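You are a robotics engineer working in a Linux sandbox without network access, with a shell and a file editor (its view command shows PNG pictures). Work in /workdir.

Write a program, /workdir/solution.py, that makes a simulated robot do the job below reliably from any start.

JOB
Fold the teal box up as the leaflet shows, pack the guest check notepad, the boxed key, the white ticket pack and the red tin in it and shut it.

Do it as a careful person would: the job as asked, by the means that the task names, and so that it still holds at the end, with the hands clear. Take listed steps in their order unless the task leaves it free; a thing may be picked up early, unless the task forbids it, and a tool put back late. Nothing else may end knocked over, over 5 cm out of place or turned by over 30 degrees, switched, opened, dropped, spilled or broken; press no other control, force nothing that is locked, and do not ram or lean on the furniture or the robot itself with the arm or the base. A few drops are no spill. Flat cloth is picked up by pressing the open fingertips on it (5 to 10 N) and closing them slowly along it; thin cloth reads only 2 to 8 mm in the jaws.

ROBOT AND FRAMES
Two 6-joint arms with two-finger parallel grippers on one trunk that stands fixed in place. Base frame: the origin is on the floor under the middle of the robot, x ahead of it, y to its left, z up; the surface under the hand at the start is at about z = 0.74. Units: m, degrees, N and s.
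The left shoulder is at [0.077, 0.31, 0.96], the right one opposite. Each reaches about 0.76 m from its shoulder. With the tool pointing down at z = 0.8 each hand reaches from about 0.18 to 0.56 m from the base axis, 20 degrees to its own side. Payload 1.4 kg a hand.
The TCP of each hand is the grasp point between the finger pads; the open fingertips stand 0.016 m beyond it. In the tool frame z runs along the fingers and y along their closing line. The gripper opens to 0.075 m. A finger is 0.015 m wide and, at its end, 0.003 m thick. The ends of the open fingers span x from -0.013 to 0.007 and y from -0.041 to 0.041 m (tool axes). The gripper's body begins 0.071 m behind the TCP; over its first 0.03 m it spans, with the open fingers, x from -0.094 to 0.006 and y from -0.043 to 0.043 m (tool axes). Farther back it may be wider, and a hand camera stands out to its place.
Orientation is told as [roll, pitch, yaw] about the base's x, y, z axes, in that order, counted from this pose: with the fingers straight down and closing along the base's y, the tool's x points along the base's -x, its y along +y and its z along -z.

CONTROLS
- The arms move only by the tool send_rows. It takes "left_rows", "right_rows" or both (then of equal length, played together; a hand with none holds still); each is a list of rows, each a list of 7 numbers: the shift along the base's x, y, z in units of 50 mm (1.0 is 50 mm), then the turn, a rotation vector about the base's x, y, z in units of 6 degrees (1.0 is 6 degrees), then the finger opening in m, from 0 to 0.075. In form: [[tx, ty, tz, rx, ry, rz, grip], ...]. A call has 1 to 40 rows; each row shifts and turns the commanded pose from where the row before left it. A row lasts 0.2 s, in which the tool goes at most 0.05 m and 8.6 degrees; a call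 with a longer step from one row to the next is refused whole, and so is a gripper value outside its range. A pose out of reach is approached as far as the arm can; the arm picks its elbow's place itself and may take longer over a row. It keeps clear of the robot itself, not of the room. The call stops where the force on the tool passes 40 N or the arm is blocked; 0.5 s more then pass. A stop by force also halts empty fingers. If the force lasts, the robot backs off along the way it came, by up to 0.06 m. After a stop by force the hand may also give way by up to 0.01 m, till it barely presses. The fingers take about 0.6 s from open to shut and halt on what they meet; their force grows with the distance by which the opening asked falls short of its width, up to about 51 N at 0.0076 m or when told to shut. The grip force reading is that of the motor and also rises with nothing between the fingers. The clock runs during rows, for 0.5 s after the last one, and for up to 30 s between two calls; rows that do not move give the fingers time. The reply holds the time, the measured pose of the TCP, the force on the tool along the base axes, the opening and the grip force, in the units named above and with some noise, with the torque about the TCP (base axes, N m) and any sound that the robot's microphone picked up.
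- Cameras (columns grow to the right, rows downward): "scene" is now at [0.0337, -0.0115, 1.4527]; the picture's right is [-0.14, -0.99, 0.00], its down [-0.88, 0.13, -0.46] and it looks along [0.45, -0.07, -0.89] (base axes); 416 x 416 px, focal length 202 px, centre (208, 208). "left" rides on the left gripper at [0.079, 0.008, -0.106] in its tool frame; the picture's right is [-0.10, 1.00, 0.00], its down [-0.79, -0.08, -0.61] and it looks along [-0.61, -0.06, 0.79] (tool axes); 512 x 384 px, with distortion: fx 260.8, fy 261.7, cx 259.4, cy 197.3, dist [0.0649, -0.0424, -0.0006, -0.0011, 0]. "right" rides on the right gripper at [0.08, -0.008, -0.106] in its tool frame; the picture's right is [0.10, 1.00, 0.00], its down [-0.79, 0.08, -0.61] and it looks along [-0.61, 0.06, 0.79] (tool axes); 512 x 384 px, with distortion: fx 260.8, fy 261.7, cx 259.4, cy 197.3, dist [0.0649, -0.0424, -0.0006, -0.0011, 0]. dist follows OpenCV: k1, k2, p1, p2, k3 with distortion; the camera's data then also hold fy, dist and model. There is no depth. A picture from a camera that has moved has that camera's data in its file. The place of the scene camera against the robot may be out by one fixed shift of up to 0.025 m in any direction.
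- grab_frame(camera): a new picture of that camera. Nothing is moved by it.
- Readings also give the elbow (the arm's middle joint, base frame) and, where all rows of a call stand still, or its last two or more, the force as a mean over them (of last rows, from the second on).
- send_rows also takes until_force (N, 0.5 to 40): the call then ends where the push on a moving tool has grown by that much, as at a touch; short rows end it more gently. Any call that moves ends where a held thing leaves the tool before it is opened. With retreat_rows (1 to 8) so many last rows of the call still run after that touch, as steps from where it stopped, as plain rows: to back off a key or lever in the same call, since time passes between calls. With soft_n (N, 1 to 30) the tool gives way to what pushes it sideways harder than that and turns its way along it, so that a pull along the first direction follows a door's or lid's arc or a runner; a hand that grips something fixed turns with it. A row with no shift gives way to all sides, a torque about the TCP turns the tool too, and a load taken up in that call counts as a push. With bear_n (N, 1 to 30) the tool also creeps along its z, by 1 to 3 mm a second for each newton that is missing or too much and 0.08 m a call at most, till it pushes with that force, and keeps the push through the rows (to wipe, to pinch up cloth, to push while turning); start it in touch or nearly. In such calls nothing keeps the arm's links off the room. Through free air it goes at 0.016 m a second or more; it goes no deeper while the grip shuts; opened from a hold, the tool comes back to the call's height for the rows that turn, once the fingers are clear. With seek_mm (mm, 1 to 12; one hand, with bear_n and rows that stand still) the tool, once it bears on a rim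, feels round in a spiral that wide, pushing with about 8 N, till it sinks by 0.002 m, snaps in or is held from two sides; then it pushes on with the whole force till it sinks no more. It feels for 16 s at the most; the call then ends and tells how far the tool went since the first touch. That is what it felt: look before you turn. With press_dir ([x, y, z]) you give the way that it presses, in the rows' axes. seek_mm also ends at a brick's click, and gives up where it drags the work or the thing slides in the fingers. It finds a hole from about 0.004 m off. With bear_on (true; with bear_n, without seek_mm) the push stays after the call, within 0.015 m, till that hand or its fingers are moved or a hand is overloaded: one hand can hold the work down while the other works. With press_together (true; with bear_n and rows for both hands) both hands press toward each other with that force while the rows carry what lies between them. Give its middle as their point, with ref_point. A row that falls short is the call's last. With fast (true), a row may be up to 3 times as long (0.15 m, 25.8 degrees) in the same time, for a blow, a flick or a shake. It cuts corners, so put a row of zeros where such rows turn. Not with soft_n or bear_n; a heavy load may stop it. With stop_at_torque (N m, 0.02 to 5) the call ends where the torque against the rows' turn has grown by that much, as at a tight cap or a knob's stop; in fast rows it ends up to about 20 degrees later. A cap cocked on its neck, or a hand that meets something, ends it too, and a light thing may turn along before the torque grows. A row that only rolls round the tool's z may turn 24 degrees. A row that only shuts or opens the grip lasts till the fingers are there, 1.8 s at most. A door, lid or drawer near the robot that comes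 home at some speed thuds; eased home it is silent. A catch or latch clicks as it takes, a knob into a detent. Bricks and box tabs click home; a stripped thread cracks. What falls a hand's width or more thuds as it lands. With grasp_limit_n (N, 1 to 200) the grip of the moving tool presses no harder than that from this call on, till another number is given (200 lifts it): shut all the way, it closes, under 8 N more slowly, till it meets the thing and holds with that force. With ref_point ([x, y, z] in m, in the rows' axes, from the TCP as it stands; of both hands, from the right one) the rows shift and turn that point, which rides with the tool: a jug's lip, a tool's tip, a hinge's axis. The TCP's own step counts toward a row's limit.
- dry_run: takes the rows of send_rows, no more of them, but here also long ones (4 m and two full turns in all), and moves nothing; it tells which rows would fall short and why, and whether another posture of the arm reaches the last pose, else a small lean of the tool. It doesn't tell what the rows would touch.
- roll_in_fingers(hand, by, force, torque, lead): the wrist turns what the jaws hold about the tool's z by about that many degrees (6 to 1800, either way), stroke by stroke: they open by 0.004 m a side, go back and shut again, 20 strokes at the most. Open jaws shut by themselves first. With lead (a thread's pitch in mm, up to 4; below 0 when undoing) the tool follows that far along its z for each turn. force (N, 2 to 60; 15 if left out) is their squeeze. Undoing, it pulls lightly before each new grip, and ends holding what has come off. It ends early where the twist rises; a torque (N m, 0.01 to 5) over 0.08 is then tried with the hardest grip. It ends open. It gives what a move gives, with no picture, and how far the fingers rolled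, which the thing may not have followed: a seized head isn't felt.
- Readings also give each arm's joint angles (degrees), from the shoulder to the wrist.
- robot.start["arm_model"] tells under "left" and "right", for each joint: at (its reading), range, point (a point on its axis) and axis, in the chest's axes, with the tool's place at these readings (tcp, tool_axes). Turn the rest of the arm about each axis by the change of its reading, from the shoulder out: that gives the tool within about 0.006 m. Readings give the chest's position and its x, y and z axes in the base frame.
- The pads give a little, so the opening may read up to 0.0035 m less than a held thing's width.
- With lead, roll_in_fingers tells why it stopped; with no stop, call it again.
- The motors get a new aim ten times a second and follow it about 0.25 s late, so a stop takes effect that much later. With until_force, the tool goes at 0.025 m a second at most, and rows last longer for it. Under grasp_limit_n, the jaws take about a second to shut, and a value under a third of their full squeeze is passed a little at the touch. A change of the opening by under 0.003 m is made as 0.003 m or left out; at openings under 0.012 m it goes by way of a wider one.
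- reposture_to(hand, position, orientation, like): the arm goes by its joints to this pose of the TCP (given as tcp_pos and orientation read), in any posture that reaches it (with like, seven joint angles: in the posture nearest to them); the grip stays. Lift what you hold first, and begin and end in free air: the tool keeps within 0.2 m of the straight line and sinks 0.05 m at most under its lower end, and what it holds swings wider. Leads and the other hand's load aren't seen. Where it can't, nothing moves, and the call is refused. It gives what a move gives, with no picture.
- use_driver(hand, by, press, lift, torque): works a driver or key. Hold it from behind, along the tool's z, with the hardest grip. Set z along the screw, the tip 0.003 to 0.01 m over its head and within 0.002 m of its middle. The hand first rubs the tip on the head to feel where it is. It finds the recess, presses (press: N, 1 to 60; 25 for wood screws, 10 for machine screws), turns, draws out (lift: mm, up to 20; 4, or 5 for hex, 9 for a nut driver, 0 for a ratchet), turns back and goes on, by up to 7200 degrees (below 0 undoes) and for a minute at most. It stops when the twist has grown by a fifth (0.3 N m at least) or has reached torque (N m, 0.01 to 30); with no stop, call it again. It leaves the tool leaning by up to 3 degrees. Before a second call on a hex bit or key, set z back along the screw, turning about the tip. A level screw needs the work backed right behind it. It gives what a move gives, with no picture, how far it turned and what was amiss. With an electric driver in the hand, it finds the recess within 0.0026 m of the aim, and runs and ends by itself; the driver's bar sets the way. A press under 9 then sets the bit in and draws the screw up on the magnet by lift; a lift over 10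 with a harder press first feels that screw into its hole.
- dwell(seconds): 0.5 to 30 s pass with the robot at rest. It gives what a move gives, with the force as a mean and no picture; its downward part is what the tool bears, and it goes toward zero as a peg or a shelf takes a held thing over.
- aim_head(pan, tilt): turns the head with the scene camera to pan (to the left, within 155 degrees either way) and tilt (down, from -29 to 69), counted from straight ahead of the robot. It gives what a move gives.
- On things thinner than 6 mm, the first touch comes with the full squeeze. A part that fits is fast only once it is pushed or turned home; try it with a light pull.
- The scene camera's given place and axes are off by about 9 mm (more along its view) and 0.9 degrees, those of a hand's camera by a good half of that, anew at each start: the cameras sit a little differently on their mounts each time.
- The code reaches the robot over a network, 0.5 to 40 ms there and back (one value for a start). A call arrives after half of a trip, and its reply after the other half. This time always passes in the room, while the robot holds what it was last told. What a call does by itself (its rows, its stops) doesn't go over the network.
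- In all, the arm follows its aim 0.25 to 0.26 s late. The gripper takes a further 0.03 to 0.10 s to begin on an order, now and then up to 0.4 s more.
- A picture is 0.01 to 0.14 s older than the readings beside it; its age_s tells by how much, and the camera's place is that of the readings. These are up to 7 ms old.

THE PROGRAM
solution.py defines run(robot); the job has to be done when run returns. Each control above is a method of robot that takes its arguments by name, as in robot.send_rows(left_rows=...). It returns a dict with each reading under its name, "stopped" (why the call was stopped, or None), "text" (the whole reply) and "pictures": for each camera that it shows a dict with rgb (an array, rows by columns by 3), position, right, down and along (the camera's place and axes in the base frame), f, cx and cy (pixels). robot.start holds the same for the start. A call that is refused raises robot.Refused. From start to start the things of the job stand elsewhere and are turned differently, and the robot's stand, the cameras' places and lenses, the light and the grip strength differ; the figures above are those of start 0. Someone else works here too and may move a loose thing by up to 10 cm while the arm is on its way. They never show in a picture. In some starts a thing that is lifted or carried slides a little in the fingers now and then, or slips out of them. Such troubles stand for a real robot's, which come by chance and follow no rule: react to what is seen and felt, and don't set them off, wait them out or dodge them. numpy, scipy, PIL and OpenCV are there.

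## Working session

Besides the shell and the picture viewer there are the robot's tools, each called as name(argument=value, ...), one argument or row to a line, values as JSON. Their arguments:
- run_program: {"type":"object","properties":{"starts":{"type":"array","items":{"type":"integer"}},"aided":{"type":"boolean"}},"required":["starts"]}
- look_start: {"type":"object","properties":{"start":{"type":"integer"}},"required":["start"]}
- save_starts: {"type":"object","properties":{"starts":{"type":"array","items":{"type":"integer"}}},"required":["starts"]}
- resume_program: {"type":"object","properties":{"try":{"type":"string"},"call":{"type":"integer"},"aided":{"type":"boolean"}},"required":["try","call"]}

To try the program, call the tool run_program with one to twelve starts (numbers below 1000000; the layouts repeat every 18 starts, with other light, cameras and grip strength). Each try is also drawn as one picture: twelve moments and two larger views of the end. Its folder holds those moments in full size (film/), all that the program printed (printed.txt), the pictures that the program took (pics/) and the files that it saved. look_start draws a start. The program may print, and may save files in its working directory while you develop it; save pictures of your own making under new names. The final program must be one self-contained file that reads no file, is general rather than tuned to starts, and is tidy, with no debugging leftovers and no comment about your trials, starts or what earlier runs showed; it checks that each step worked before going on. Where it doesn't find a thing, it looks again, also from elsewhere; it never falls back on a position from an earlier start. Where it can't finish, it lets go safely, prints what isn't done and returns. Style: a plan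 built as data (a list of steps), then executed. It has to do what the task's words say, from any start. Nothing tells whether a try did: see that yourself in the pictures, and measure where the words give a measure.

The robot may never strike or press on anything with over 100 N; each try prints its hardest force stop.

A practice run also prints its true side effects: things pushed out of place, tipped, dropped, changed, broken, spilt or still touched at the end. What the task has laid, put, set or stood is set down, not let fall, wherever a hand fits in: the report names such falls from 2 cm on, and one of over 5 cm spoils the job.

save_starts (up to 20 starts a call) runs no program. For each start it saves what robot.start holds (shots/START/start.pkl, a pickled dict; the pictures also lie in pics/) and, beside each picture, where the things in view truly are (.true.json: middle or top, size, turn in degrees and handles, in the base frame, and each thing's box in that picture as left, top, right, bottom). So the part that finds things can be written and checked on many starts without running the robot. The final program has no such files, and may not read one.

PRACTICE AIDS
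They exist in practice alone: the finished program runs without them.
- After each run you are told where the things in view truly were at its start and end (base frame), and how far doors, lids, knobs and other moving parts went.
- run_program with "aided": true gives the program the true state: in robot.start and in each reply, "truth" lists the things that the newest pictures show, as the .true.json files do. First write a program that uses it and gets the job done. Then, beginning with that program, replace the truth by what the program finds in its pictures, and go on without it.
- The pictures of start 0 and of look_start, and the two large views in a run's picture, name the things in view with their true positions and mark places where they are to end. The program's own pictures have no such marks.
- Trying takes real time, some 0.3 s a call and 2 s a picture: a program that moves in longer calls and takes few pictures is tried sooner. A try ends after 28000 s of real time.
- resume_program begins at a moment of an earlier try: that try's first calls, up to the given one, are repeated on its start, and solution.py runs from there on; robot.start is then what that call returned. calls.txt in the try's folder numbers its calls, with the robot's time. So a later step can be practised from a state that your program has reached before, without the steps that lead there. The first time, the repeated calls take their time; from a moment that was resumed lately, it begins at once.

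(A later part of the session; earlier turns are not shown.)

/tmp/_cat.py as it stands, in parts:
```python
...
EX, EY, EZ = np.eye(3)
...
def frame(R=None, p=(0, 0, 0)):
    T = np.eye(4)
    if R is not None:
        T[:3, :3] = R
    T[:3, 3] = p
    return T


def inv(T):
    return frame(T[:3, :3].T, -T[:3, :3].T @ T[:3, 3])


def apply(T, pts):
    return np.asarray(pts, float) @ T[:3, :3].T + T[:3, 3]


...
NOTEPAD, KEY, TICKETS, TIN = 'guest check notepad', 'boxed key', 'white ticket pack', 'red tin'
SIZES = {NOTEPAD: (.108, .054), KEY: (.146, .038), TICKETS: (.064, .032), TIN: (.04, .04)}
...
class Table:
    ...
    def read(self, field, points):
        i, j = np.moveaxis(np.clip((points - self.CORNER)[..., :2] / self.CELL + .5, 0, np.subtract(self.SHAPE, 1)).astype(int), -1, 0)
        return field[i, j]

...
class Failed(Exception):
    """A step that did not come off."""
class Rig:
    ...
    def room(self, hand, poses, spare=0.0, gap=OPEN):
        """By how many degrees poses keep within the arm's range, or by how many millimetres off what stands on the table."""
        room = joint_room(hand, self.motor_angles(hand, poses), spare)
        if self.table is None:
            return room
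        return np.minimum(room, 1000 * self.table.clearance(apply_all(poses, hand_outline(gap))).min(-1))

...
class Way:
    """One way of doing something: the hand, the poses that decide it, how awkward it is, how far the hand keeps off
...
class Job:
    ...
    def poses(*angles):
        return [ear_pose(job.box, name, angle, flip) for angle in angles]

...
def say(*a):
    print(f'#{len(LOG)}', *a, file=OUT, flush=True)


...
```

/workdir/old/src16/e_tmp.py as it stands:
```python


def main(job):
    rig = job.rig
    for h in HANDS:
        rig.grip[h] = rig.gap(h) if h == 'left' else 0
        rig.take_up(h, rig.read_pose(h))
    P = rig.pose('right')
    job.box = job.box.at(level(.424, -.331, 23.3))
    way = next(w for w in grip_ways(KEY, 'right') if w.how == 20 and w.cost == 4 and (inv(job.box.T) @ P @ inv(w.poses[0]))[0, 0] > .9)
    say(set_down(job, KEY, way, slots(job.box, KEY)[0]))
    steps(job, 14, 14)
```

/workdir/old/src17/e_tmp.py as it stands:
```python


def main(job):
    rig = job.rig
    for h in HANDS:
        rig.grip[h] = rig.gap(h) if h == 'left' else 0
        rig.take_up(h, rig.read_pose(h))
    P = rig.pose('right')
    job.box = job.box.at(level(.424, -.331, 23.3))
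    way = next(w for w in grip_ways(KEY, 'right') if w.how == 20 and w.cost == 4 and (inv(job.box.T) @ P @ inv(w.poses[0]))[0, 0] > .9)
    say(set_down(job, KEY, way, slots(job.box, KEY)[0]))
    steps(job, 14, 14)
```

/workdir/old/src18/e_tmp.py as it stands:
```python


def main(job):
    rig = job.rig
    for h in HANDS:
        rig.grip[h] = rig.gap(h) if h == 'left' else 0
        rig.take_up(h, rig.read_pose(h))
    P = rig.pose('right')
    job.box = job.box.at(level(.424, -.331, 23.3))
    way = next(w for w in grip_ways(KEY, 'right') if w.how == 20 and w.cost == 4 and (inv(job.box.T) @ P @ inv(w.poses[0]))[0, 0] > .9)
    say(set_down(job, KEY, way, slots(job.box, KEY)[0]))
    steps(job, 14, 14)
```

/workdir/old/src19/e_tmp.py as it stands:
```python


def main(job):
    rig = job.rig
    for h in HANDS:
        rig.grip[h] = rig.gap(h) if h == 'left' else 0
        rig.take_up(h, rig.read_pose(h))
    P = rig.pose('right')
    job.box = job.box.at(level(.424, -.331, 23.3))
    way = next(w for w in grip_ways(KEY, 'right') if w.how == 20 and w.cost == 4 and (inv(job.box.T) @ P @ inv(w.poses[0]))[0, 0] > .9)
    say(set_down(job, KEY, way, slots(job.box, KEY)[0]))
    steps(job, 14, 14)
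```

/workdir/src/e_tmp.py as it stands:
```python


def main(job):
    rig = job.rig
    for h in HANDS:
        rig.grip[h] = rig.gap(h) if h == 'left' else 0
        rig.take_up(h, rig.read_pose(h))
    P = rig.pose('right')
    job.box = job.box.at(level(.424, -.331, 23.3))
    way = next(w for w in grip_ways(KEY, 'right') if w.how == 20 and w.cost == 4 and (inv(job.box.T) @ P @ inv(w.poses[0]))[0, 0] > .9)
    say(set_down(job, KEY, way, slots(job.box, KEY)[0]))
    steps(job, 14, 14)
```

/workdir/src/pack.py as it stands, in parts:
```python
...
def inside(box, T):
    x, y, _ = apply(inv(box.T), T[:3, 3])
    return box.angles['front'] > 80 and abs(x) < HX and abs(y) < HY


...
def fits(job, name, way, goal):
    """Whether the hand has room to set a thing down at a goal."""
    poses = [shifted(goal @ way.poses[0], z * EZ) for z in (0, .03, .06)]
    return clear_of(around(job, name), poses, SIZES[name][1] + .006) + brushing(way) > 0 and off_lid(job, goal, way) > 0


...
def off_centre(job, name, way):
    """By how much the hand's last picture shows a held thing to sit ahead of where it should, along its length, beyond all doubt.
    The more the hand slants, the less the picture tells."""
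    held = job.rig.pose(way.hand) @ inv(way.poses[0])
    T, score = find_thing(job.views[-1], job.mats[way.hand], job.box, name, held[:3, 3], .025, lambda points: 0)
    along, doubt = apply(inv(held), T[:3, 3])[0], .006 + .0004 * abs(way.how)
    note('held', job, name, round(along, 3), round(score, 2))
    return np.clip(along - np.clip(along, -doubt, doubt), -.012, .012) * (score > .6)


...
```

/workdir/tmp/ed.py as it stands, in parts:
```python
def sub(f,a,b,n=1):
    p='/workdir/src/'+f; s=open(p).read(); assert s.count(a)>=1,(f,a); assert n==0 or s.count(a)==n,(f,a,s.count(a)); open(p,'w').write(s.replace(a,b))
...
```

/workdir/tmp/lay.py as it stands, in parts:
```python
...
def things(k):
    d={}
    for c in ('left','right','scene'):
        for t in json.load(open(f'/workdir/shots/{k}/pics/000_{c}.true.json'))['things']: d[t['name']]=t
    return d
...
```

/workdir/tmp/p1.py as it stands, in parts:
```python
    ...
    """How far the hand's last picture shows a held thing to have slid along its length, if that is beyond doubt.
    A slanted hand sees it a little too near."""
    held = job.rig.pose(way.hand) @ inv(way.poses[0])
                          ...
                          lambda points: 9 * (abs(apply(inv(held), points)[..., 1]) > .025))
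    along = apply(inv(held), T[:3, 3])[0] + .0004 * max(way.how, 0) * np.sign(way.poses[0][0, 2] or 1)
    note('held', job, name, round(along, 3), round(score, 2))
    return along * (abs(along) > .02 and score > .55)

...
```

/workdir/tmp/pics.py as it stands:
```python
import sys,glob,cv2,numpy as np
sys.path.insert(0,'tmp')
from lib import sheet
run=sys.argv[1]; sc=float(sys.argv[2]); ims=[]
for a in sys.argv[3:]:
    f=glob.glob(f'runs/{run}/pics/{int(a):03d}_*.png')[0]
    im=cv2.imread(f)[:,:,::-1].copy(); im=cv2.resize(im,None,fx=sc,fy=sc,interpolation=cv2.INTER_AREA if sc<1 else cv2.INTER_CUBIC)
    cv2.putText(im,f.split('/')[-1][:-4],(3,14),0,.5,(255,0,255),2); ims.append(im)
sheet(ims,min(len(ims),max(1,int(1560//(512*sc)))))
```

```bash
cd /workdir && python3 - <<'E'
s=open('tmp/p1.py').read()
s=s.replace('''    along = apply(inv(held), T[:3, 3])[0] + .0004 * max(way.how, 0) * np.sign(way.poses[0][0, 2] or 1)
''','''    along = apply(inv(held), T[:3, 3])[0]
''').replace("abs(along) > .02 and","abs(along) > .02 + .0005 * abs(way.how) and").replace("A slanted hand sees it a little too near.","The more the hand slants, the less the picture tells.")
s+='''
sub('pack.py',"""        if name == KEY:
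            way = Way(way.how, hand, frame(None, -off_centre(job, name, way) * EX) @ way.poses)
        if rig.room(hand, goal @ way.poses).min() < 0:
            raise Failed('the box is no longer within reach')
""","""        along = slid(job, name, way) if SIZES[name][0] > .1 else 0
        way = Way(way.how, hand, frame(None, -along * EX) @ way.poses)
        if rig.room(hand, goal @ way.poses).min() < 0 or along and not fits(job, name, way, goal):
            raise Failed(f'the hand does not get the {name} to its place')
""",1)
sub('pack.py',"""        if inside(job.box, job.things[name]) and (plan is None or tries_left == 1):
            return
""","""        if inside(job.box, job.things[name]) and (plan is None or tries_left == 1):
            if juts(job.box, name, job.things[name]):
                raise Failed(f'the {name} lies on the rim of the box')
            return
""",1)
'''
open('tmp/p1.py','w').write(s)
E
python3 tmp/p1.py && cat build.sh && ./build.sh "" 102_start3007 617 14
```

```text
#!/bin/bash
# build.sh [EXPERIMENT [RUN CALL [STEP]]]
cd /workdir/src; cat $(cat ORDER) dev.py $1 > ../solution.py
python3 - "$2" "$3" "$4" >> ../solution.py <<'P'
import sys,pickle,glob,base64,zlib,numpy as np
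if sys.argv[1]:
    n=int(sys.argv[2]);a=dict(pickle.load(open((glob.glob(f'/workdir/runs/{sys.argv[1]}/log.pkl') or glob.glob(f'/workdir/runs/{sys.argv[1]}*/log.pkl'))[0],'rb'))[n-1]['after'],n=n)
    if a['table']: a['table']={k:(v.astype(np.float16).astype(np.float32) if getattr(v,'ndim',0)==2 and v.dtype==float else v) for k,v in a['table'].items() if k!='cells'}
    if sys.argv[3]: a['step']=int(sys.argv[3])
    print('\n\nRESUME =',repr(base64.b64encode(zlib.compress(pickle.dumps(a))).decode()))
else: print('\n\nRESUME = None')
P
python3 -m py_compile ../solution.py
```

resume_program(
  try="102_start3007",
  call=617,
)

```text
start 3007: the program ran to its end; ended at 1251 s after 107 calls; force stops 0; side effects: none; picture: runs/103_start3007/film.png
truly, at the start (base frame, m): teal box middle [0.343, -0.285, 0.741], turned 16.0 degrees; guest check notepad middle [0.361, 0.087, 0.749], turned -176.0 degrees; teal box inside top [0.342, -0.284, 0.742], turned 16.0 degrees; boxed key middle [0.237, 0.056, 0.75], turned -81.0 degrees; white ticket pack middle [0.497, 0.046, 0.748], turned 26.0 degrees; red tin middle [0.491, -0.046, 0.748], turned -142.0 degrees; teal box back wall middle [0.314, -0.187, 0.741], turned to -0.0 degrees (shut 90.0, open 0.0); teal box lid flap middle [0.26, -0.001, 0.741], turned to -0.0 degrees (shut 90.0, open 0.0); teal box left back ear middle [0.191, -0.223, 0.741], turned to 0.0 degrees (shut 90.0, open 0.0); teal box right back ear middle [0.437, -0.152, 0.741], turned to 0.0 degrees (shut 90.0, open 0.0); teal box lid middle [0.287, -0.092, 0.741], turned to -0.0 degrees (shut 90.0, open 0.0); teal box left side middle [0.219, -0.321, 0.741], turned to -0.0 degrees (shut 90.0, open 0.0); teal box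 right side middle [0.466, -0.249, 0.741], turned to 0.0 degrees (shut 90.0, open 0.0); teal box front wall middle [0.371, -0.383, 0.741], turned to -0.0 degrees (shut 90.0, open 0.0); teal box left lid wing middle [0.171, -0.122, 0.741], turned to 0.0 degrees (shut 90.0, open 0.0); teal box right lid wing middle [0.4, -0.055, 0.741], turned to 0.0 degrees (shut 90.0, open 0.0)
truly, at the end (base frame, m): white ticket pack middle [0.381, -0.401, 0.766], turned -74.0 degrees; teal box left lid wing middle [0.282, -0.4, 0.774], turned to 95.2 degrees (shut 90.0, open 0.0); teal box left side middle [0.277, -0.404, 0.769], turned to 89.4 degrees (shut 90.0, open 0.0); teal box wall top middle [0.394, -0.446, 0.796], turned to 88.6 degrees (shut 90.0, open 0.0); teal box lid middle [0.373, -0.371, 0.795], turned to 92.8 degrees (shut 90.0, open 0.0); teal box lid flap middle [0.392, -0.44, 0.771], turned to 87.1 degrees (shut 90.0, open 0.0); teal box inner wall middle [0.393, -0.443, 0.769], turned to 90.7 degrees (shut 90.0, open 0.0); teal box front wall middle [0.395, -0.448, 0.769], turned to 89.5 degrees (shut 90.0, open 0.0); teal box back wall middle [0.354, -0.303, 0.769], turned to 87.9 degrees (shut 90.0, open 0.0); teal box right lid wing middle [0.466, -0.348, 0.774], turned to 93.7 degrees (shut 90.0, open 0.0); teal box right side middle [0.472, -0.349, 0.769], turned to 89.4 degrees (shut 90.0, open 0.0); short divider middle [0.266, -0.725, 0.755], turned -90.0 degrees; short divider middle [0.3, -0.725, 0.755], turned -90.0 degrees; long divider middle [0.334, -0.725, 0.755], turned -90.0 degrees; divider rest middle [0.3, -0.725, 0.746], turned -90.0 degrees; keepsake box lid middle [0.47, -0.708, 0.756], turned -90.0 degrees
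truly, parts that move: teal box back wall turns from 90 (shut) to 0 (open) degrees: -0 at the start, -2.1 to 90.4 on the way, 87.9 at the end; teal box lid flap turns from 90 (shut) to 0 (open) degrees: -0 at the start, -0.1 to 105 on the way, 87.1 at the end; teal box left back ear turns from 90 (shut) to 0 (open) degrees: 0 at the start, -9.9 to 152 on the way, 88.5 at the end; teal box right back ear turns from 90 (shut) to 0 (open) degrees: 0 at the start, -20.3 to 146.4 on the way, 85.6 at the end; teal box lid turns from 90 (shut) to 0 (open) degrees: -0 at the start, -1.5 to 92.8 on the way, 92.8 at the end; teal box left side turns from 90 (shut) to 0 (open) degrees: -0 at the start, -0 to 142.7 on the way, 89.4 at the end; teal box right side turns from 90 (shut) to 0 (open) degrees: 0 at the start, 0 to 146.5 on the way, 89.4 at the end; teal box front wall turns from 90 (shut) to 0 (open) degrees: -0 at the start, -0.4 to 90.5 on the way, 89.5 at the end
done 724
```

```bash
cd /workdir && ls runs | tail -2 && cut -c1-200 runs/103_start3007/dev.txt | head -40; sed -n '/^def juts/,/^def spot/p;/^def slid(/,/^def carry/p' src/pack.py
```

```text
102_start3011
103_start3007
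#617 STEP 14 pack the boxed key t=1050
#619   see (0.378,-0.397,15) shares [0.54]  
#620   spot boxed key scene (0.478,-0.424,-4) 1.15 (0.444,-0.401,-169) 1.47 
#620  carry boxed key right 0 cost 0.0 room 99 merit 12.0 (0.444,-0.401,-169) -> (0.385,-0.422,-165)
#622   spot boxed key right (0.471,-0.395,18) 0.73 (0.438,-0.406,15) 1.12 
#629   see right (0.378,-0.396,15) shares [0.62]  
#629   held boxed key -0.004 0.93
#635   spot boxed key right (0.467,-0.436,154) 0.28 (0.384,-0.424,16) 1.28 
#635 STEP 15 pack the white ticket pack t=1072
#637   see (0.379,-0.398,15) shares [0.67]  
#638   spot white ticket pack scene (0.499,0.046,116) 1.52 
#638  carry white ticket pack left 20 cost 4.0 room 99 merit 35.0 (0.499,0.046,116) -> (0.265,0.015,90)
#640   spot white ticket pack left (0.493,0.048,116) 1.35 
#650   spot white ticket pack left (0.262,0.013,90) 1.39 
#650  carry white ticket pack right 0 cost 0.0 room 99 merit 12.0 (0.262,0.013,90) -> (0.385,-0.422,15)
#653   spot white ticket pack right (0.263,0.019,90) 1.30 
#660   see right (0.378,-0.397,15) shares [0.64]  
#666   spot white ticket pack right (0.502,-0.449,160) 0.27 (0.366,-0.428,14) 0.94 
#666 STEP 16 pack the red tin t=1127
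#668   see (0.379,-0.398,15) shares [0.64]  
#669   spot red tin scene (0.292,0.111,-8) 1.48 
#669  carry red tin right 0 cost 0.0 room 99 merit 12.0 (0.292,0.111,-8) -> (0.370,-0.366,15)
#671   spot red tin right (0.295,0.109,-8) 1.67 
#678   see right (0.379,-0.397,15) shares [0.56]  
#684   spot red tin right (0.503,-0.455,-8) 0.21 (0.367,-0.370,-8) 1.29 
#684 STEP 17 shut the lid t=1154
#686   see (0.378,-0.398,15) shares [0.63]  
#686  arrange shut (0.378,-0.398,15) worth 8.7 best 12.0 (0.375,-0.380,15) gain 3.1
#686  slide right side- along 0.000 slant 0 flip -1 cost 0.0 room 30 (0.378,-0.398,15) -> (0.375,-0.380,15)
#689   see right (0.377,-0.396,15) shares [0.61]  
#697   see right (0.372,-0.380,16) shares [0.55]  
#697  arrange shut (0.372,-0.380,16) worth 12.0 best 12.0 (0.375,-0.380,15) gain -0.0
#697  choose the lid right front along 0.000 slant 15 flip -1 cost 3.0 room 99 merit 9.0
#700   see right (0.377,-0.383,16) shares [0.7]  
#701    front pushed [-53 125  21 130] lean 4.5 gap 75.0 0.1 F [-1  0  0] 0.01 
#703   see right (0.374,-0.381,16) shares [0.63, 0.13, 0.22, 0.13, 0.13] [87, -84, -27, -20, -74] back:88>91 lid:57>57
#703  choose the back wall left  cost 0.3 room 99 merit 11.5
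#706    front tuck [ 1. -1.] [0. 0.] [-50 122   5 127] lean 5.1 gap 54.9 0.1 F [1 1 0] -0.00 
#707    front tuck [-1. -3.] [ 1. -1.] [-52 122   3 117] lean -5.7 gap 54.9 0.1 F [ 0  0 -1] 0.01 
#708    front tuck [-2. -1.] [ 0. -3.] [-52 118  -5 105] lean -15.0 gap 49.2 0.1 F [-1 -1  0] -0.04 
def juts(box, name, T):
    """Whether a long thing in the tray reaches beyond a side wall."""
    return SIZES[name][0] > .1 and inside(box, T) and abs(apply(inv(box.T) @ T, top_points(name))[:, 0]).max() > HX + .01


def propped(view, mat, box, name, T):
    """Where a thing lies that seems to pass through a side wall: that end of it is up on the wall's rim."""
    side, slope = np.sign(apply(inv(box.T), T[:3, 3])[0]), SIZES[name][0] - .012
    rim = box.T @ frame(rot(EY, -side * np.degrees(np.arcsin(WALL / slope))), (side * HX, 0, WALL))
    ramp, view = rim @ frame(None, side * (.012 - SIZES[name][0] / 2) * EX), copy.copy(view)
    view.T = inv(ramp) @ view.T
    T, _ = find_thing(view, mat, box.at(inv(ramp) @ box.T), name, np.zeros(3), .045, lambda points: 9 * (abs(points[..., 0]) > .025))
    return ramp @ shifted(T, -.005 * EZ)


def search(job, name, view, middle, span):
    """The best match for a thing, and its score: on the table near a point, or in the tray once it has been brought there."""
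    table, mat, box = job.rig.table, job.mats[view.camera], job.box

    def in_tray(points):
        return (abs(apply(inv(box.T), points)[..., :2]) < (HX - .012, HY - .012)).all(-1) & (box.angles['front'] > 80)

    def off_table(points):
        return 9 * ((table.inset(points) < -.005) | (points[..., 0] > .78) | in_tray(points)) + .4 * table.read(table.clutter, points)

    finds = [find_thing(view, mat, box, name, np.array([*middle[:2], TABLE]), span, off_table)]
    if name in job.brought:
        T, score = find_thing(view, mat, box, name, box.T[:3, 3] + SLOTS[name][2] * EZ, HX, lambda points: 9 * ~in_tray(points) - .25)
        finds.append((propped(view, mat, box, name, T) if juts(box, name, T) else T, score))
    note('spot', job, name, view, finds)
    return max(finds, key=lambda find: find[1])


def spot(job, name, hand):
def slid(job, name, way):
    """How far the hand's last picture shows a held thing to have slid along its length, if that is beyond doubt.
    The more the hand slants, the less the picture tells."""
    held = job.rig.pose(way.hand) @ inv(way.poses[0])
    T, score = find_thing(job.views[-1], job.mats[way.hand], job.box, name, held[:3, 3], SIZES[name][0] / 2,
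                          lambda points: 9 * (abs(apply(inv(held), points)[..., 1]) > .025))
    along = apply(inv(held), T[:3, 3])[0]
    note('held', job, name, round(along, 3), round(score, 2))
    return along * (abs(along) > .02 + .0005 * abs(way.how) and score > .55)


def set_down(job, name, way, goal):
    rig, hand, load = job.rig, way.hand, footprint(name, inv(way.poses[0]))
    fly(job, hand, goal @ way.poses[1], load)
    if inside(job.box, goal):
        job.brought.add(name)
        slot = inv(job.box.T) @ goal
        job.observe(hand)
        goal = job.box.T @ slot
        along = slid(job, name, way) if SIZES[name][0] > .1 else 0
        way = Way(way.how, hand, frame(None, -along * EX) @ way.poses)
        if rig.room(hand, goal @ way.poses).min() < 0 or along and not fits(job, name, way, goal):
            raise Failed(f'the hand does not get the {name} to its place')
        fly(job, hand, goal @ way.poses[1], load)
    if rig.gap(hand) < SIZES[name][1] - .006:
        return False
    T = goal @ way.poses[0]
    lower(job, hand, T, .006)
    rig.move({}, grip={hand: min(rig.gap(hand) + .009, OPEN)}, rest=1)
    job.things[name] = goal
    rig.move({hand: [shifted(T, z * EZ) for z in (.02, .09)]}, step=.03, rest=2)
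    return spot(job, name, hand) and (stowed(job.box, name, job.things[name]) or not inside(job.box, goal))


def carry(job, name, way, goal):
```

```bash
cd /workdir && cat > src/e_off.py <<'E'


_approach, _slid = approach, slid
TODO = dict(OFFS)
BLIND = set(BLINDS)


def approach(job, name, hand, T, gap):
    seen = _approach(job, name, hand, T, gap)
    goal = sys._getframe(1).f_locals.get('goal')
    if seen is not None and goal is not None and inside(job.box, goal) and name in TODO:
        d = TODO.pop(name)
        sign = np.sign((inv(job.box.T) @ goal)[0, 0])
        say('INJECT', name, d)
        return seen[0] - sign * d * EX, seen[1]
    return seen


def slid(job, name, way):
    along = _slid(job, name, way)
    if name in BLIND:
        BLIND.discard(name)
        return 0
    return along
E
mk(){ (echo; echo "OFFS = $1"; echo "BLINDS = $2"; cat src/e_off.py) > src/e_tmp.py; }
declare -f mk > tmp/mk.sh
grep "STEP 13" runs/102_start30{07,04,09}/dev.txt
mk "{NOTEPAD: .045, KEY: -.055}" "[KEY]"; ./build.sh e_tmp.py 102_start3007 568 13
```

```text
runs/102_start3007/dev.txt:#568 STEP 13 pack the guest check notepad t=970
runs/102_start3004/dev.txt:#544 STEP 13 pack the guest check notepad t=965
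runs/102_start3009/dev.txt:#525 STEP 13 pack the guest check notepad t=906
```

resume_program(
  try="102_start3007",
  call=568,
)

```text
start 3007: the program ran to its end; ended at 1230 s after 138 calls; force stops 0; side effects: none; picture: runs/104_start3007/film.png
truly, at the start (base frame, m): teal box middle [0.343, -0.285, 0.741], turned 16.0 degrees; guest check notepad middle [0.361, 0.087, 0.749], turned -176.0 degrees; teal box inside top [0.342, -0.284, 0.742], turned 16.0 degrees; boxed key middle [0.237, 0.056, 0.75], turned -81.0 degrees; white ticket pack middle [0.497, 0.046, 0.748], turned 26.0 degrees; red tin middle [0.491, -0.046, 0.748], turned -142.0 degrees; teal box back wall middle [0.314, -0.187, 0.741], turned to -0.0 degrees (shut 90.0, open 0.0); teal box lid flap middle [0.26, -0.001, 0.741], turned to -0.0 degrees (shut 90.0, open 0.0); teal box left back ear middle [0.191, -0.223, 0.741], turned to 0.0 degrees (shut 90.0, open 0.0); teal box right back ear middle [0.437, -0.152, 0.741], turned to 0.0 degrees (shut 90.0, open 0.0); teal box lid middle [0.287, -0.092, 0.741], turned to -0.0 degrees (shut 90.0, open 0.0); teal box left side middle [0.219, -0.321, 0.741], turned to -0.0 degrees (shut 90.0, open 0.0); teal box right side middle [0.466, -0.249, 0.741], turned to 0.0 degrees (shut 90.0, open 0.0); teal box front wall middle [0.371, -0.383, 0.741], turned to -0.0 degrees (shut 90.0, open 0.0); teal box left lid wing middle [0.171, -0.122, 0.741], turned to 0.0 degrees (shut 90.0, open 0.0); teal box right lid wing middle [0.4, -0.055, 0.741], turned to 0.0 degrees (shut 90.0, open 0.0)
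truly, at the end (base frame, m): white ticket pack middle [0.386, -0.407, 0.766], turned -72.0 degrees; teal box left lid wing middle [0.284, -0.407, 0.774], turned to 95.2 degrees (shut 90.0, open 0.0); teal box left side middle [0.279, -0.411, 0.769], turned to 89.3 degrees (shut 90.0, open 0.0); teal box lid middle [0.374, -0.376, 0.796], turned to 92.5 degrees (shut 90.0, open 0.0); teal box wall top middle [0.397, -0.451, 0.796], turned to 88.5 degrees (shut 90.0, open 0.0); teal box lid flap middle [0.395, -0.445, 0.772], turned to 87.4 degrees (shut 90.0, open 0.0); teal box inner wall middle [0.396, -0.448, 0.769], turned to 90.7 degrees (shut 90.0, open 0.0); teal box front wall middle [0.398, -0.453, 0.769], turned to 89.5 degrees (shut 90.0, open 0.0); teal box back wall middle [0.354, -0.309, 0.769], turned to 87.8 degrees (shut 90.0, open 0.0); teal box right lid wing middle [0.467, -0.351, 0.774], turned to 93.7 degrees (shut 90.0, open 0.0); teal box right side middle [0.473, -0.352, 0.769], turned to 89.3 degrees (shut 90.0, open 0.0); short divider middle [0.266, -0.725, 0.755], turned -90.0 degrees; short divider middle [0.3, -0.725, 0.755], turned -90.0 degrees; long divider middle [0.334, -0.725, 0.755], turned -90.0 degrees; divider rest middle [0.3, -0.725, 0.746], turned -90.0 degrees; keepsake box lid middle [0.47, -0.708, 0.756], turned -90.0 degrees
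truly, parts that move: teal box back wall turns from 90 (shut) to 0 (open) degrees: -0 at the start, -2.1 to 90.4 on the way, 87.8 at the end; teal box lid flap turns from 90 (shut) to 0 (open) degrees: -0 at the start, -0.1 to 105 on the way, 87.4 at the end; teal box left back ear turns from 90 (shut) to 0 (open) degrees: 0 at the start, -9.9 to 152 on the way, 88.5 at the end; teal box right back ear turns from 90 (shut) to 0 (open) degrees: 0 at the start, -20.3 to 146.4 on the way, 85.6 at the end; teal box lid turns from 90 (shut) to 0 (open) degrees: -0 at the start, -1.4 to 92.5 on the way, 92.5 at the end; teal box left side turns from 90 (shut) to 0 (open) degrees: -0 at the start, -0 to 142.7 on the way, 89.3 at the end; teal box right side turns from 90 (shut) to 0 (open) degrees: 0 at the start, 0 to 146.5 on the way, 89.3 at the end; teal box front wall turns from 90 (shut) to 0 (open) degrees: -0 at the start, -0.4 to 90.5 on the way, 89.5 at the end
done 706
```

```bash
cd /workdir && cut -c1-170 runs/104_start3007/dev.txt | grep -v "front tuck" | head -50
```

```text
#568 STEP 13 pack the guest check notepad t=970
#570   see (0.378,-0.398,15) shares [0.7]  
#571   spot guest check notepad scene (0.366,0.090,94) 1.54 
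#571  carry guest check notepad right 10 cost 2.0 room 99 merit 8.7 (0.366,0.090,94) -> (0.369,-0.366,15)
#573   spot guest check notepad right (0.360,0.093,94) 1.54 
#573 INJECT guest check notepad 0.045
#580   see right (0.377,-0.396,15) shares [0.56]  
#580   held guest check notepad 0.02 0.78
#586   spot guest check notepad right (0.478,-0.231,22) 0.32 (0.395,-0.357,16) 1.49 
#586 STEP 14 pack the boxed key t=998
#588   see (0.377,-0.398,15) shares [0.72]  
#589   spot boxed key scene (0.496,0.138,2) 1.66 
#589  carry boxed key left 10 cost 2.0 room 99 merit 37.0 (0.496,0.138,2) -> (0.315,0.015,0)
#591   spot boxed key left (0.490,0.141,0) 1.35 
#601   spot boxed key left (0.312,0.019,0) 1.36 
#601  carry boxed key right 0 cost 0.0 room 99 merit 12.0 (0.312,0.019,0) -> (0.384,-0.422,15)
#604   spot boxed key right (0.312,0.019,0) 1.54 
#604 INJECT boxed key -0.055
#611   see right (0.377,-0.397,15) shares [0.6]  
#611   held boxed key 0.005 0.81
#617   spot boxed key right (0.465,-0.441,154) 0.27 (0.388,-0.425,16) 1.26 
#617 STEP 15 pack the white ticket pack t=1050
#619   see (0.378,-0.399,15) shares [0.67]  
#620   spot white ticket pack scene (0.499,0.046,114) 1.52 
#620  carry white ticket pack left 20 cost 4.0 room 99 merit 35.0 (0.499,0.046,114) -> (0.290,0.015,120)
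#622   spot white ticket pack left (0.493,0.048,116) 1.48 
#632   spot white ticket pack left (0.291,0.010,118) 1.41 
#632  carry white ticket pack right 0 cost 0.0 room 99 merit 12.0 (0.291,0.010,118) -> (0.385,-0.423,15)
#635   spot white ticket pack right (0.290,0.013,118) 1.51 
#642   see right (0.377,-0.398,15) shares [0.65]  
#648   spot white ticket pack right (0.502,-0.450,160) 0.28 (0.368,-0.429,14) 0.93 
#648 STEP 16 pack the red tin t=1105
#650   see (0.378,-0.398,15) shares [0.65]  
#651   spot red tin scene (0.292,0.111,-8) 1.47 
#651  carry red tin right 0 cost 0.0 room 99 merit 12.0 (0.292,0.111,-8) -> (0.369,-0.367,15)
#653   spot red tin right (0.295,0.109,-8) 1.67 
#660   see right (0.379,-0.397,15) shares [0.6]  
#666   spot red tin right (0.497,-0.455,-8) 0.21 (0.367,-0.370,-8) 1.44 
#666 STEP 17 shut the lid t=1132
#668   see (0.378,-0.399,15) shares [0.66]  
#668  arrange shut (0.378,-0.399,15) worth 7.8 best 12.0 (0.375,-0.380,15) gain 4.1
#668  slide right side- along 0.000 slant 0 flip -1 cost 0.0 room 30 (0.378,-0.399,15) -> (0.375,-0.380,15)
#671   see right (0.377,-0.397,15) shares [0.62]  
#679   see right (0.372,-0.380,16) shares [0.58]  
#679  arrange shut (0.372,-0.380,16) worth 12.0 best 12.0 (0.375,-0.380,15) gain -0.0
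#679  choose the lid right front along 0.000 slant 15 flip -1 cost 3.0 room 99 merit 9.0
#682   see right (0.377,-0.383,16) shares [0.72]  
#683    front pushed [-51 125  24 131] lean 4.6 gap 75.0 0.1 F [-1  0  0] 0.03 
#685   see right (0.375,-0.387,17) shares [0.62, 0.12, 0.14, 0.09, 0.16] [85, -90, -36, -59, -54] back:88>91 lid:57>56
#685  choose the back wall left  cost 0.3 room 99 merit 11.0
```

```bash
cd /workdir && ./build.sh "" 102_start3007 568 13
```

```text
(no output)
```

resume_program(
  try="102_start3007",
  call=568,
)

```text
start 3007: the program ran to its end; ended at 1228 s after 138 calls; force stops 0; side effects: none; picture: runs/105_start3007/film.png
truly, at the start (base frame, m): teal box middle [0.343, -0.285, 0.741], turned 16.0 degrees; guest check notepad middle [0.361, 0.087, 0.749], turned -176.0 degrees; teal box inside top [0.342, -0.284, 0.742], turned 16.0 degrees; boxed key middle [0.237, 0.056, 0.75], turned -81.0 degrees; white ticket pack middle [0.497, 0.046, 0.748], turned 26.0 degrees; red tin middle [0.491, -0.046, 0.748], turned -142.0 degrees; teal box back wall middle [0.314, -0.187, 0.741], turned to -0.0 degrees (shut 90.0, open 0.0); teal box lid flap middle [0.26, -0.001, 0.741], turned to -0.0 degrees (shut 90.0, open 0.0); teal box left back ear middle [0.191, -0.223, 0.741], turned to 0.0 degrees (shut 90.0, open 0.0); teal box right back ear middle [0.437, -0.152, 0.741], turned to 0.0 degrees (shut 90.0, open 0.0); teal box lid middle [0.287, -0.092, 0.741], turned to -0.0 degrees (shut 90.0, open 0.0); teal box left side middle [0.219, -0.321, 0.741], turned to -0.0 degrees (shut 90.0, open 0.0); teal box right side middle [0.466, -0.249, 0.741], turned to 0.0 degrees (shut 90.0, open 0.0); teal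 box front wall middle [0.371, -0.383, 0.741], turned to -0.0 degrees (shut 90.0, open 0.0); teal box left lid wing middle [0.171, -0.122, 0.741], turned to 0.0 degrees (shut 90.0, open 0.0); teal box right lid wing middle [0.4, -0.055, 0.741], turned to 0.0 degrees (shut 90.0, open 0.0)
truly, at the end (base frame, m): white ticket pack middle [0.383, -0.402, 0.766], turned -74.0 degrees; teal box left lid wing middle [0.282, -0.401, 0.774], turned to 95.1 degrees (shut 90.0, open 0.0); teal box left side middle [0.277, -0.405, 0.769], turned to 89.4 degrees (shut 90.0, open 0.0); teal box wall top middle [0.395, -0.447, 0.796], turned to 88.6 degrees (shut 90.0, open 0.0); teal box lid middle [0.373, -0.372, 0.795], turned to 92.8 degrees (shut 90.0, open 0.0); teal box lid flap middle [0.393, -0.441, 0.771], turned to 87.1 degrees (shut 90.0, open 0.0); teal box inner wall middle [0.394, -0.444, 0.769], turned to 90.7 degrees (shut 90.0, open 0.0); teal box front wall middle [0.395, -0.449, 0.769], turned to 89.5 degrees (shut 90.0, open 0.0); teal box back wall middle [0.354, -0.304, 0.769], turned to 87.9 degrees (shut 90.0, open 0.0); teal box right lid wing middle [0.467, -0.348, 0.774], turned to 93.7 degrees (shut 90.0, open 0.0); teal box right side middle [0.472, -0.349, 0.769], turned to 89.4 degrees (shut 90.0, open 0.0); short divider middle [0.266, -0.725, 0.755], turned -90.0 degrees; short divider middle [0.3, -0.725, 0.755], turned -90.0 degrees; long divider middle [0.334, -0.725, 0.755], turned -90.0 degrees; divider rest middle [0.3, -0.725, 0.746], turned -90.0 degrees; keepsake box lid middle [0.47, -0.708, 0.756], turned -90.0 degrees
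truly, parts that move: teal box back wall turns from 90 (shut) to 0 (open) degrees: -0 at the start, -0 to 90.4 on the way, 87.9 at the end; teal box lid flap turns from 90 (shut) to 0 (open) degrees: -0 at the start, -0 to 98.5 on the way, 87.1 at the end; teal box left back ear turns from 90 (shut) to 0 (open) degrees: 0 at the start, 0 to 88.5 on the way, 88.5 at the end; teal box right back ear turns from 90 (shut) to 0 (open) degrees: 0 at the start, 0 to 85.6 on the way, 85.6 at the end; teal box lid turns from 90 (shut) to 0 (open) degrees: -0 at the start, -1.5 to 92.8 on the way, 92.8 at the end; teal box left side turns from 90 (shut) to 0 (open) degrees: -0 at the start, -0 to 89.4 on the way, 89.4 at the end; teal box right side turns from 90 (shut) to 0 (open) degrees: 0 at the start, 0 to 89.4 on the way, 89.4 at the end; teal box front wall turns from 90 (shut) to 0 (open) degrees: -0 at the start, -0 to 89.5 on the way, 89.5 at the end
done 706
```

```bash
cd /workdir && cut -c1-170 runs/105_start3007/dev.txt | grep  "key\|FAIL\|END"; source tmp/mk.sh; mk "{NOTEPAD: -.05, KEY: .065}" "[KEY]"; ./build.sh e_tmp.py 102_start3004 544 13
```

```text
#586 STEP 14 pack the boxed key t=998
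#589   spot boxed key scene (0.496,0.138,0) 1.66 
#589  carry boxed key left 10 cost 2.0 room 99 merit 37.0 (0.496,0.138,0) -> (0.315,0.015,0)
#591   spot boxed key left (0.490,0.141,0) 1.34 
#601   spot boxed key left (0.314,0.021,0) 1.36 
#601  carry boxed key right 0 cost 0.0 room 99 merit 12.0 (0.314,0.021,0) -> (0.385,-0.424,15)
#604   spot boxed key right (0.314,0.019,0) 1.53 
#611   held boxed key 0.053 0.81
#617   spot boxed key right (0.407,-0.456,158) 0.35 (0.390,-0.424,14) 1.27 
#706 END t=1228 None
```

resume_program(
  try="102_start3004",
  call=544,
)

```text
start 3004: the program ran to its end; ended at 1229 s after 126 calls; force stops 1, the hardest at 40 N; side effects: none; picture: runs/106_start3004/film.png
truly, at the start (base frame, m): teal box middle [0.43, -0.277, 0.741], turned 15.0 degrees; guest check notepad middle [0.46, 0.153, 0.748], turned -28.0 degrees; teal box inside top [0.43, -0.276, 0.742], turned 15.0 degrees; boxed key middle [0.333, 0.161, 0.748], turned -73.0 degrees; white ticket pack middle [0.551, 0.19, 0.748], turned 160.0 degrees; red tin middle [0.67, 0.078, 0.748], turned 168.0 degrees; teal box left lid wing middle [0.263, -0.11, 0.741], turned to 0.0 degrees (shut 90.0, open 0.0); teal box lid middle [0.378, -0.083, 0.741], turned to 0.0 degrees (shut 90.0, open 0.0); teal box left back ear middle [0.28, -0.212, 0.741], turned to 0.0 degrees (shut 90.0, open 0.0); teal box back wall middle [0.404, -0.178, 0.741], turned to -0.0 degrees (shut 90.0, open 0.0); teal box lid flap middle [0.354, 0.008, 0.741], turned to -0.0 degrees (shut 90.0, open 0.0); teal box left side middle [0.306, -0.31, 0.741], turned to 0.0 degrees (shut 90.0, open 0.0); teal box right lid wing middle [0.492, -0.049, 0.741], turned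 to 0.0 degrees (shut 90.0, open 0.0); teal box right back ear middle [0.528, -0.146, 0.741], turned to 0.0 degrees (shut 90.0, open 0.0); teal box right side middle [0.554, -0.244, 0.741], turned to 0.0 degrees (shut 90.0, open 0.0); teal box left front ear middle [0.332, -0.408, 0.741], turned to -0.0 degrees (shut 90.0, open 0.0)
truly, at the end (base frame, m): red tin middle [0.366, -0.366, 0.766], turned -169.0 degrees; teal box left lid wing middle [0.279, -0.422, 0.783], turned to 90.8 degrees (shut 90.0, open 0.0); teal box left side middle [0.275, -0.424, 0.769], turned to 89.2 degrees (shut 90.0, open 0.0); teal box lid middle [0.372, -0.392, 0.803], turned to 86.5 degrees (shut 90.0, open 0.0); teal box wall top middle [0.391, -0.469, 0.796], turned to 88.3 degrees (shut 90.0, open 0.0); teal box lid flap middle [0.39, -0.462, 0.787], turned to 92.0 degrees (shut 90.0, open 0.0); teal box inner wall middle [0.391, -0.466, 0.769], turned to 91.0 degrees (shut 90.0, open 0.0); teal box front wall middle [0.392, -0.471, 0.769], turned to 89.5 degrees (shut 90.0, open 0.0); teal box back wall middle [0.354, -0.325, 0.769], turned to 87.5 degrees (shut 90.0, open 0.0); teal box right side middle [0.471, -0.373, 0.769], turned to 89.2 degrees (shut 90.0, open 0.0); short divider middle [0.316, -0.675, 0.755], turned -90.0 degrees; short divider middle [0.35, -0.675, 0.755], turned -90.0 degrees; divider rest middle [0.35, -0.675, 0.746], turned -90.0 degrees; long divider middle [0.384, -0.675, 0.755], turned -90.0 degrees; keepsake box lid middle [0.52, -0.658, 0.756], turned -90.0 degrees
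truly, parts that move: teal box left lid wing turns from 90 (shut) to 0 (open) degrees: 0 at the start, 0 to 154.1 on the way, 90.8 at the end; teal box lid turns from 90 (shut) to 0 (open) degrees: 0 at the start, -1.7 to 86.5 on the way, 86.5 at the end; teal box left back ear turns from 90 (shut) to 0 (open) degrees: 0 at the start, -13.8 to 152.3 on the way, 88.6 at the end; teal box back wall turns from 90 (shut) to 0 (open) degrees: -0 at the start, -0.7 to 90.4 on the way, 87.5 at the end; teal box lid flap turns from 90 (shut) to 0 (open) degrees: -0 at the start, -0 to 106.1 on the way, 92 at the end; teal box left side turns from 90 (shut) to 0 (open) degrees: 0 at the start, 0 to 145.1 on the way, 89.2 at the end; teal box right lid wing turns from 90 (shut) to 0 (open) degrees: 0 at the start, 0 to 158.8 on the way, 94.9 at the end; teal box right back ear turns from 90 (shut) to 0 (open) degrees: 0 at the start, -10.4 to 149.5 on the way, 87.3 at the end
Traceback (most recent call last):
  File "solution.py", line 2568, in steps
    carry_out(job, step, arguments)
    ~~~~~~~~~^^^^^^^^^^^^^^^^^^^^^^
  File "solution.py", line 2403, in carry_out
    return step(job, *arguments)
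  File "solution.py", line 2342, in shut
    raise RuntimeError('something in the box holds the lid up')
RuntimeError: something in the box holds the lid up
```

```bash
cd /workdir && cut -c1-170 runs/106_start3004/dev.txt | grep -v "front tuck" | head -40
```

```text
#544 STEP 13 pack the guest check notepad t=965
#546   see (0.373,-0.401,14) shares [0.68]  
#547   spot guest check notepad scene (0.463,0.156,64) 1.58 
#547  carry guest check notepad right 30 cost 9.2 room 99 merit 0.2 (0.463,0.156,64) -> (0.365,-0.369,14)
#549   spot guest check notepad right (0.460,0.160,60) 1.41 
#549 INJECT guest check notepad -0.05
#556   see right (0.371,-0.398,13) shares [0.61]  
#556   held guest check notepad -0.04 0.73
#562   spot guest check notepad right (0.284,-0.288,112) 0.17 (0.380,-0.365,14) 1.28 
#562 STEP 14 pack the boxed key t=994
#564   see (0.372,-0.400,14) shares [0.66]  
#565   spot boxed key scene (0.330,0.160,108) 1.42 
#565  carry boxed key right 30 cost 6.0 room 99 merit 6.0 (0.330,0.160,108) -> (0.379,-0.425,14)
#567   spot boxed key right (0.328,0.170,108) 1.04 
#567 INJECT boxed key 0.065
#574   see right (0.371,-0.399,14) shares [0.53]  
#574   held boxed key 0.012 0.67
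#580   spot boxed key right (0.513,-0.537,0) 0.30 (0.381,-0.427,14) 1.09 
#580 STEP 15 pack the white ticket pack t=1023
#582   see (0.372,-0.401,15) shares [0.66]  
#583   spot white ticket pack scene (0.553,0.192,68) 1.54 
#583  carry white ticket pack left 0 cost 0.0 room 99 merit 37.1 (0.553,0.192,68) -> (0.315,0.065,150)
#585   spot white ticket pack left (0.549,0.192,70) 1.03 
#595   spot white ticket pack left (0.315,0.068,148) 1.48 
#595  carry white ticket pack right 0 cost 0.0 room 99 merit 12.0 (0.315,0.068,148) -> (0.379,-0.425,15)
#598   spot white ticket pack right (0.317,0.069,148) 1.47 
#605   see right (0.372,-0.400,14) shares [0.67]  
#611   spot white ticket pack right (0.477,-0.458,158) 0.34 (0.377,-0.429,12) 1.16 
#611 STEP 16 pack the red tin t=1084
#613   see (0.372,-0.401,15) shares [0.62]  
#614   spot red tin scene (0.667,0.079,-8) 1.47 
#614  choose the red tin left  cost -5.1 room 17 merit 17.1
#616   spot red tin left (0.660,0.074,-8) 1.63 
#625   spot red tin scene (0.499,0.129,-8) 1.49 
#626   see (0.373,-0.401,15) shares [0.62]  
#626  carry red tin right 30 cost 6.0 room 99 merit -7.3 (0.499,0.129,-8) -> (0.364,-0.369,15)
#628   spot red tin right (0.499,0.129,-8) 1.64 
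#635   see right (0.373,-0.400,14) shares [0.6]  
#641   spot red tin right (0.486,-0.440,-8) 0.12 (0.364,-0.371,-8) 1.37 
#641 STEP 17 shut the lid t=1146
```

```bash
cd /workdir && ls runs/106_start3004/pics | grep png | tr '\n' ' '; cut -c1-170 runs/106_start3004/dev.txt | tail -32
```

```text
597_right.png 599_scene.png 600_scene.png 602_right.png 608_scene.png 609_right.png 615_right.png 617_scene.png 618_scene.png 620_right.png 626_scene.png 627_right.png 633_right.png 635_scene.png 636_scene.png 638_left.png 648_left.png 651_right.png 657_scene.png 658_right.png 664_right.png 666_scene.png 667_scene.png 669_left.png 678_scene.png 679_scene.png 681_right.png 687_scene.png 688_right.png 694_right.png 696_scene.png 698_scene.png 699_right.png 701_scene.png 702_right.png 722_scene.png 723_right.png #647    front pushed [-50 125  24 131] lean 4.8 gap 74.9 0.1 F [-1  0  1] 0.00 
#649   see right (0.374,-0.403,15) shares [0.68, 0.16, 0.18, 0.18, 0.16] [98, -69, -21, -27, -58] back:88>91 lid:57>57
#649  choose the back wall left  cost 0.3 room 99 merit 8.9
#652    front tuck [-2. -1.] [0. 0.] [-47 122   8 127] lean 5.2 gap 55.1 0.2 F [2 0 1] 0.04 
#653    front tuck [-1. -2.] [-2. -1.] [-52 121   3 116] lean -5.3 gap 55.1 0.0 F [ 0 -1 -1] -0.06 
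#654    front tuck [-2. -1.] [-2. -3.] [-52 117  -5 105] lean -14.6 gap 49.3 0.0 F [-2 -1  2] -0.04 
#655    front tuck [-2. -0.] [-4. -3.] [-55 115 -14  99] lean -20.7 gap 43.2 0.2 F [1 1 2] -0.01 
#656    front tuck [-5.  1.] [-5. -3.] [-55 113 -21  97] lean -24.6 gap 37.8 0.1 F [1 0 2] -0.03 
#657    front tuck [-3.  2.] [-9. -3.] [-57 111 -23  96] lean -24.7 gap 37.8 0.2 F [0 0 0] -0.04 
#658    front tuck [ 0. -0.] [-11.  -1.] [-53 101 -21  82] lean -30.0 gap 37.8 0.1 F [1 0 1] -0.09 
#659    front tuck [ 1. -1.] [-11.  -1.] [-50  90 -19  73] lean -29.2 gap 35.3 1.6 F [2 0 0] 0.05 
#660    front tuck [3. 0.] [-10.  -2.] [-48  77 -15  65] lean -20.9 gap 34.9 0.1 F [2 1 1] -0.01 
#661    front left [-46  75  19  86] lean 9.4 gap 65.9 0.1 F [1 1 0] 0.04 
#663    front lowered [-44  71  21  84] lean 11.5 gap 65.9 0.4 F [-1 -1  8] 0.33 
#669   see right (0.370,-0.396,16) shares [0.26, 0.29, 0.28, 0.29, 0.28, 0.27, 0.6] [0, 3, 11, 5, 13, 2, 86] back:84>93 lid:60>86 flap:53>88
#670 Traceback (most recent call last):
  File "solution.py", line 2585, in run
    main(job)
    ~~~~^^^^^
  File "solution.py", line 2573, in main
    steps(job)
    ~~~~~^^^^^
  File "solution.py", line 2568, in steps
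    carry_out(job, step, arguments)
    ~~~~~~~~~^^^^^^^^^^^^^^^^^^^^^^
  File "solution.py", line 2403, in carry_out
    return step(job, *arguments)
  File "solution.py", line 2342, in shut
    raise RuntimeError('something in the box holds the lid up')
RuntimeError: something in the box holds the lid up

#670 END t=1229 1, the hardest at 40 N
```

```bash
cd /workdir && python3 tmp/pics.py 106_start3004 1 609 615 627 633 694 723; sed -n '/#641 STEP/,$p' runs/106_start3004/dev.txt | grep "stop\|heard" | cut -c1-200; sed -n '/^def shut(/,$p' src/shut.py
```

```text
def shut(job):
    """Pushes the lid over, tucks its flap in behind the front wall and lowers it."""
    rig = job.rig
    rig.park(*HANDS)
    job.observe()
    if job.box.angles['lid'] > 82:
        return
    arrange(job, shut_ways(job.box), brace_ways(job.box))
    s = push_lid(job)
    away, behind = job.choose(brace_ways(job.box, 0), 'the back wall')
    rig.travel({'left': away}, grip={'left': .06}, height=TABLE + .08)
    rig.move({'left': [behind]}, step=.015, rest=1)
    job.expect(AJAR[0], *AJAR[1:], {**AJAR[0], 'flap': 25}, SHUT)
    tuck(job, s)
    lowering = [s.pose(12, on_lid(lid, .106), -rig.gap('right') / 2) for lid in (84, 91)]
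    job.right(lowering, step=.005, rest=2)
    rig.call('dwell', seconds=15)
    trace(job, s, 'lowered', True)
    held_up = rig.pose('right')[2, 3] > lowering[-1][2, 3] + .007 and rig.force('right')[2] > 6
    job.right([shifted(lowering[-1], up * EZ) for up in (.01, .09)], step=.01, rest=2)
    rig.move({'left': [away]})
    rig.park('left')
    rig.call('dwell', seconds=10)
    job.observe('right')
    rig.park('right')
    if job.box.angles['lid'] < 82:
        raise Failed('the lid did not stay shut')
    if held_up:
        raise RuntimeError('something in the box holds the lid up')
```

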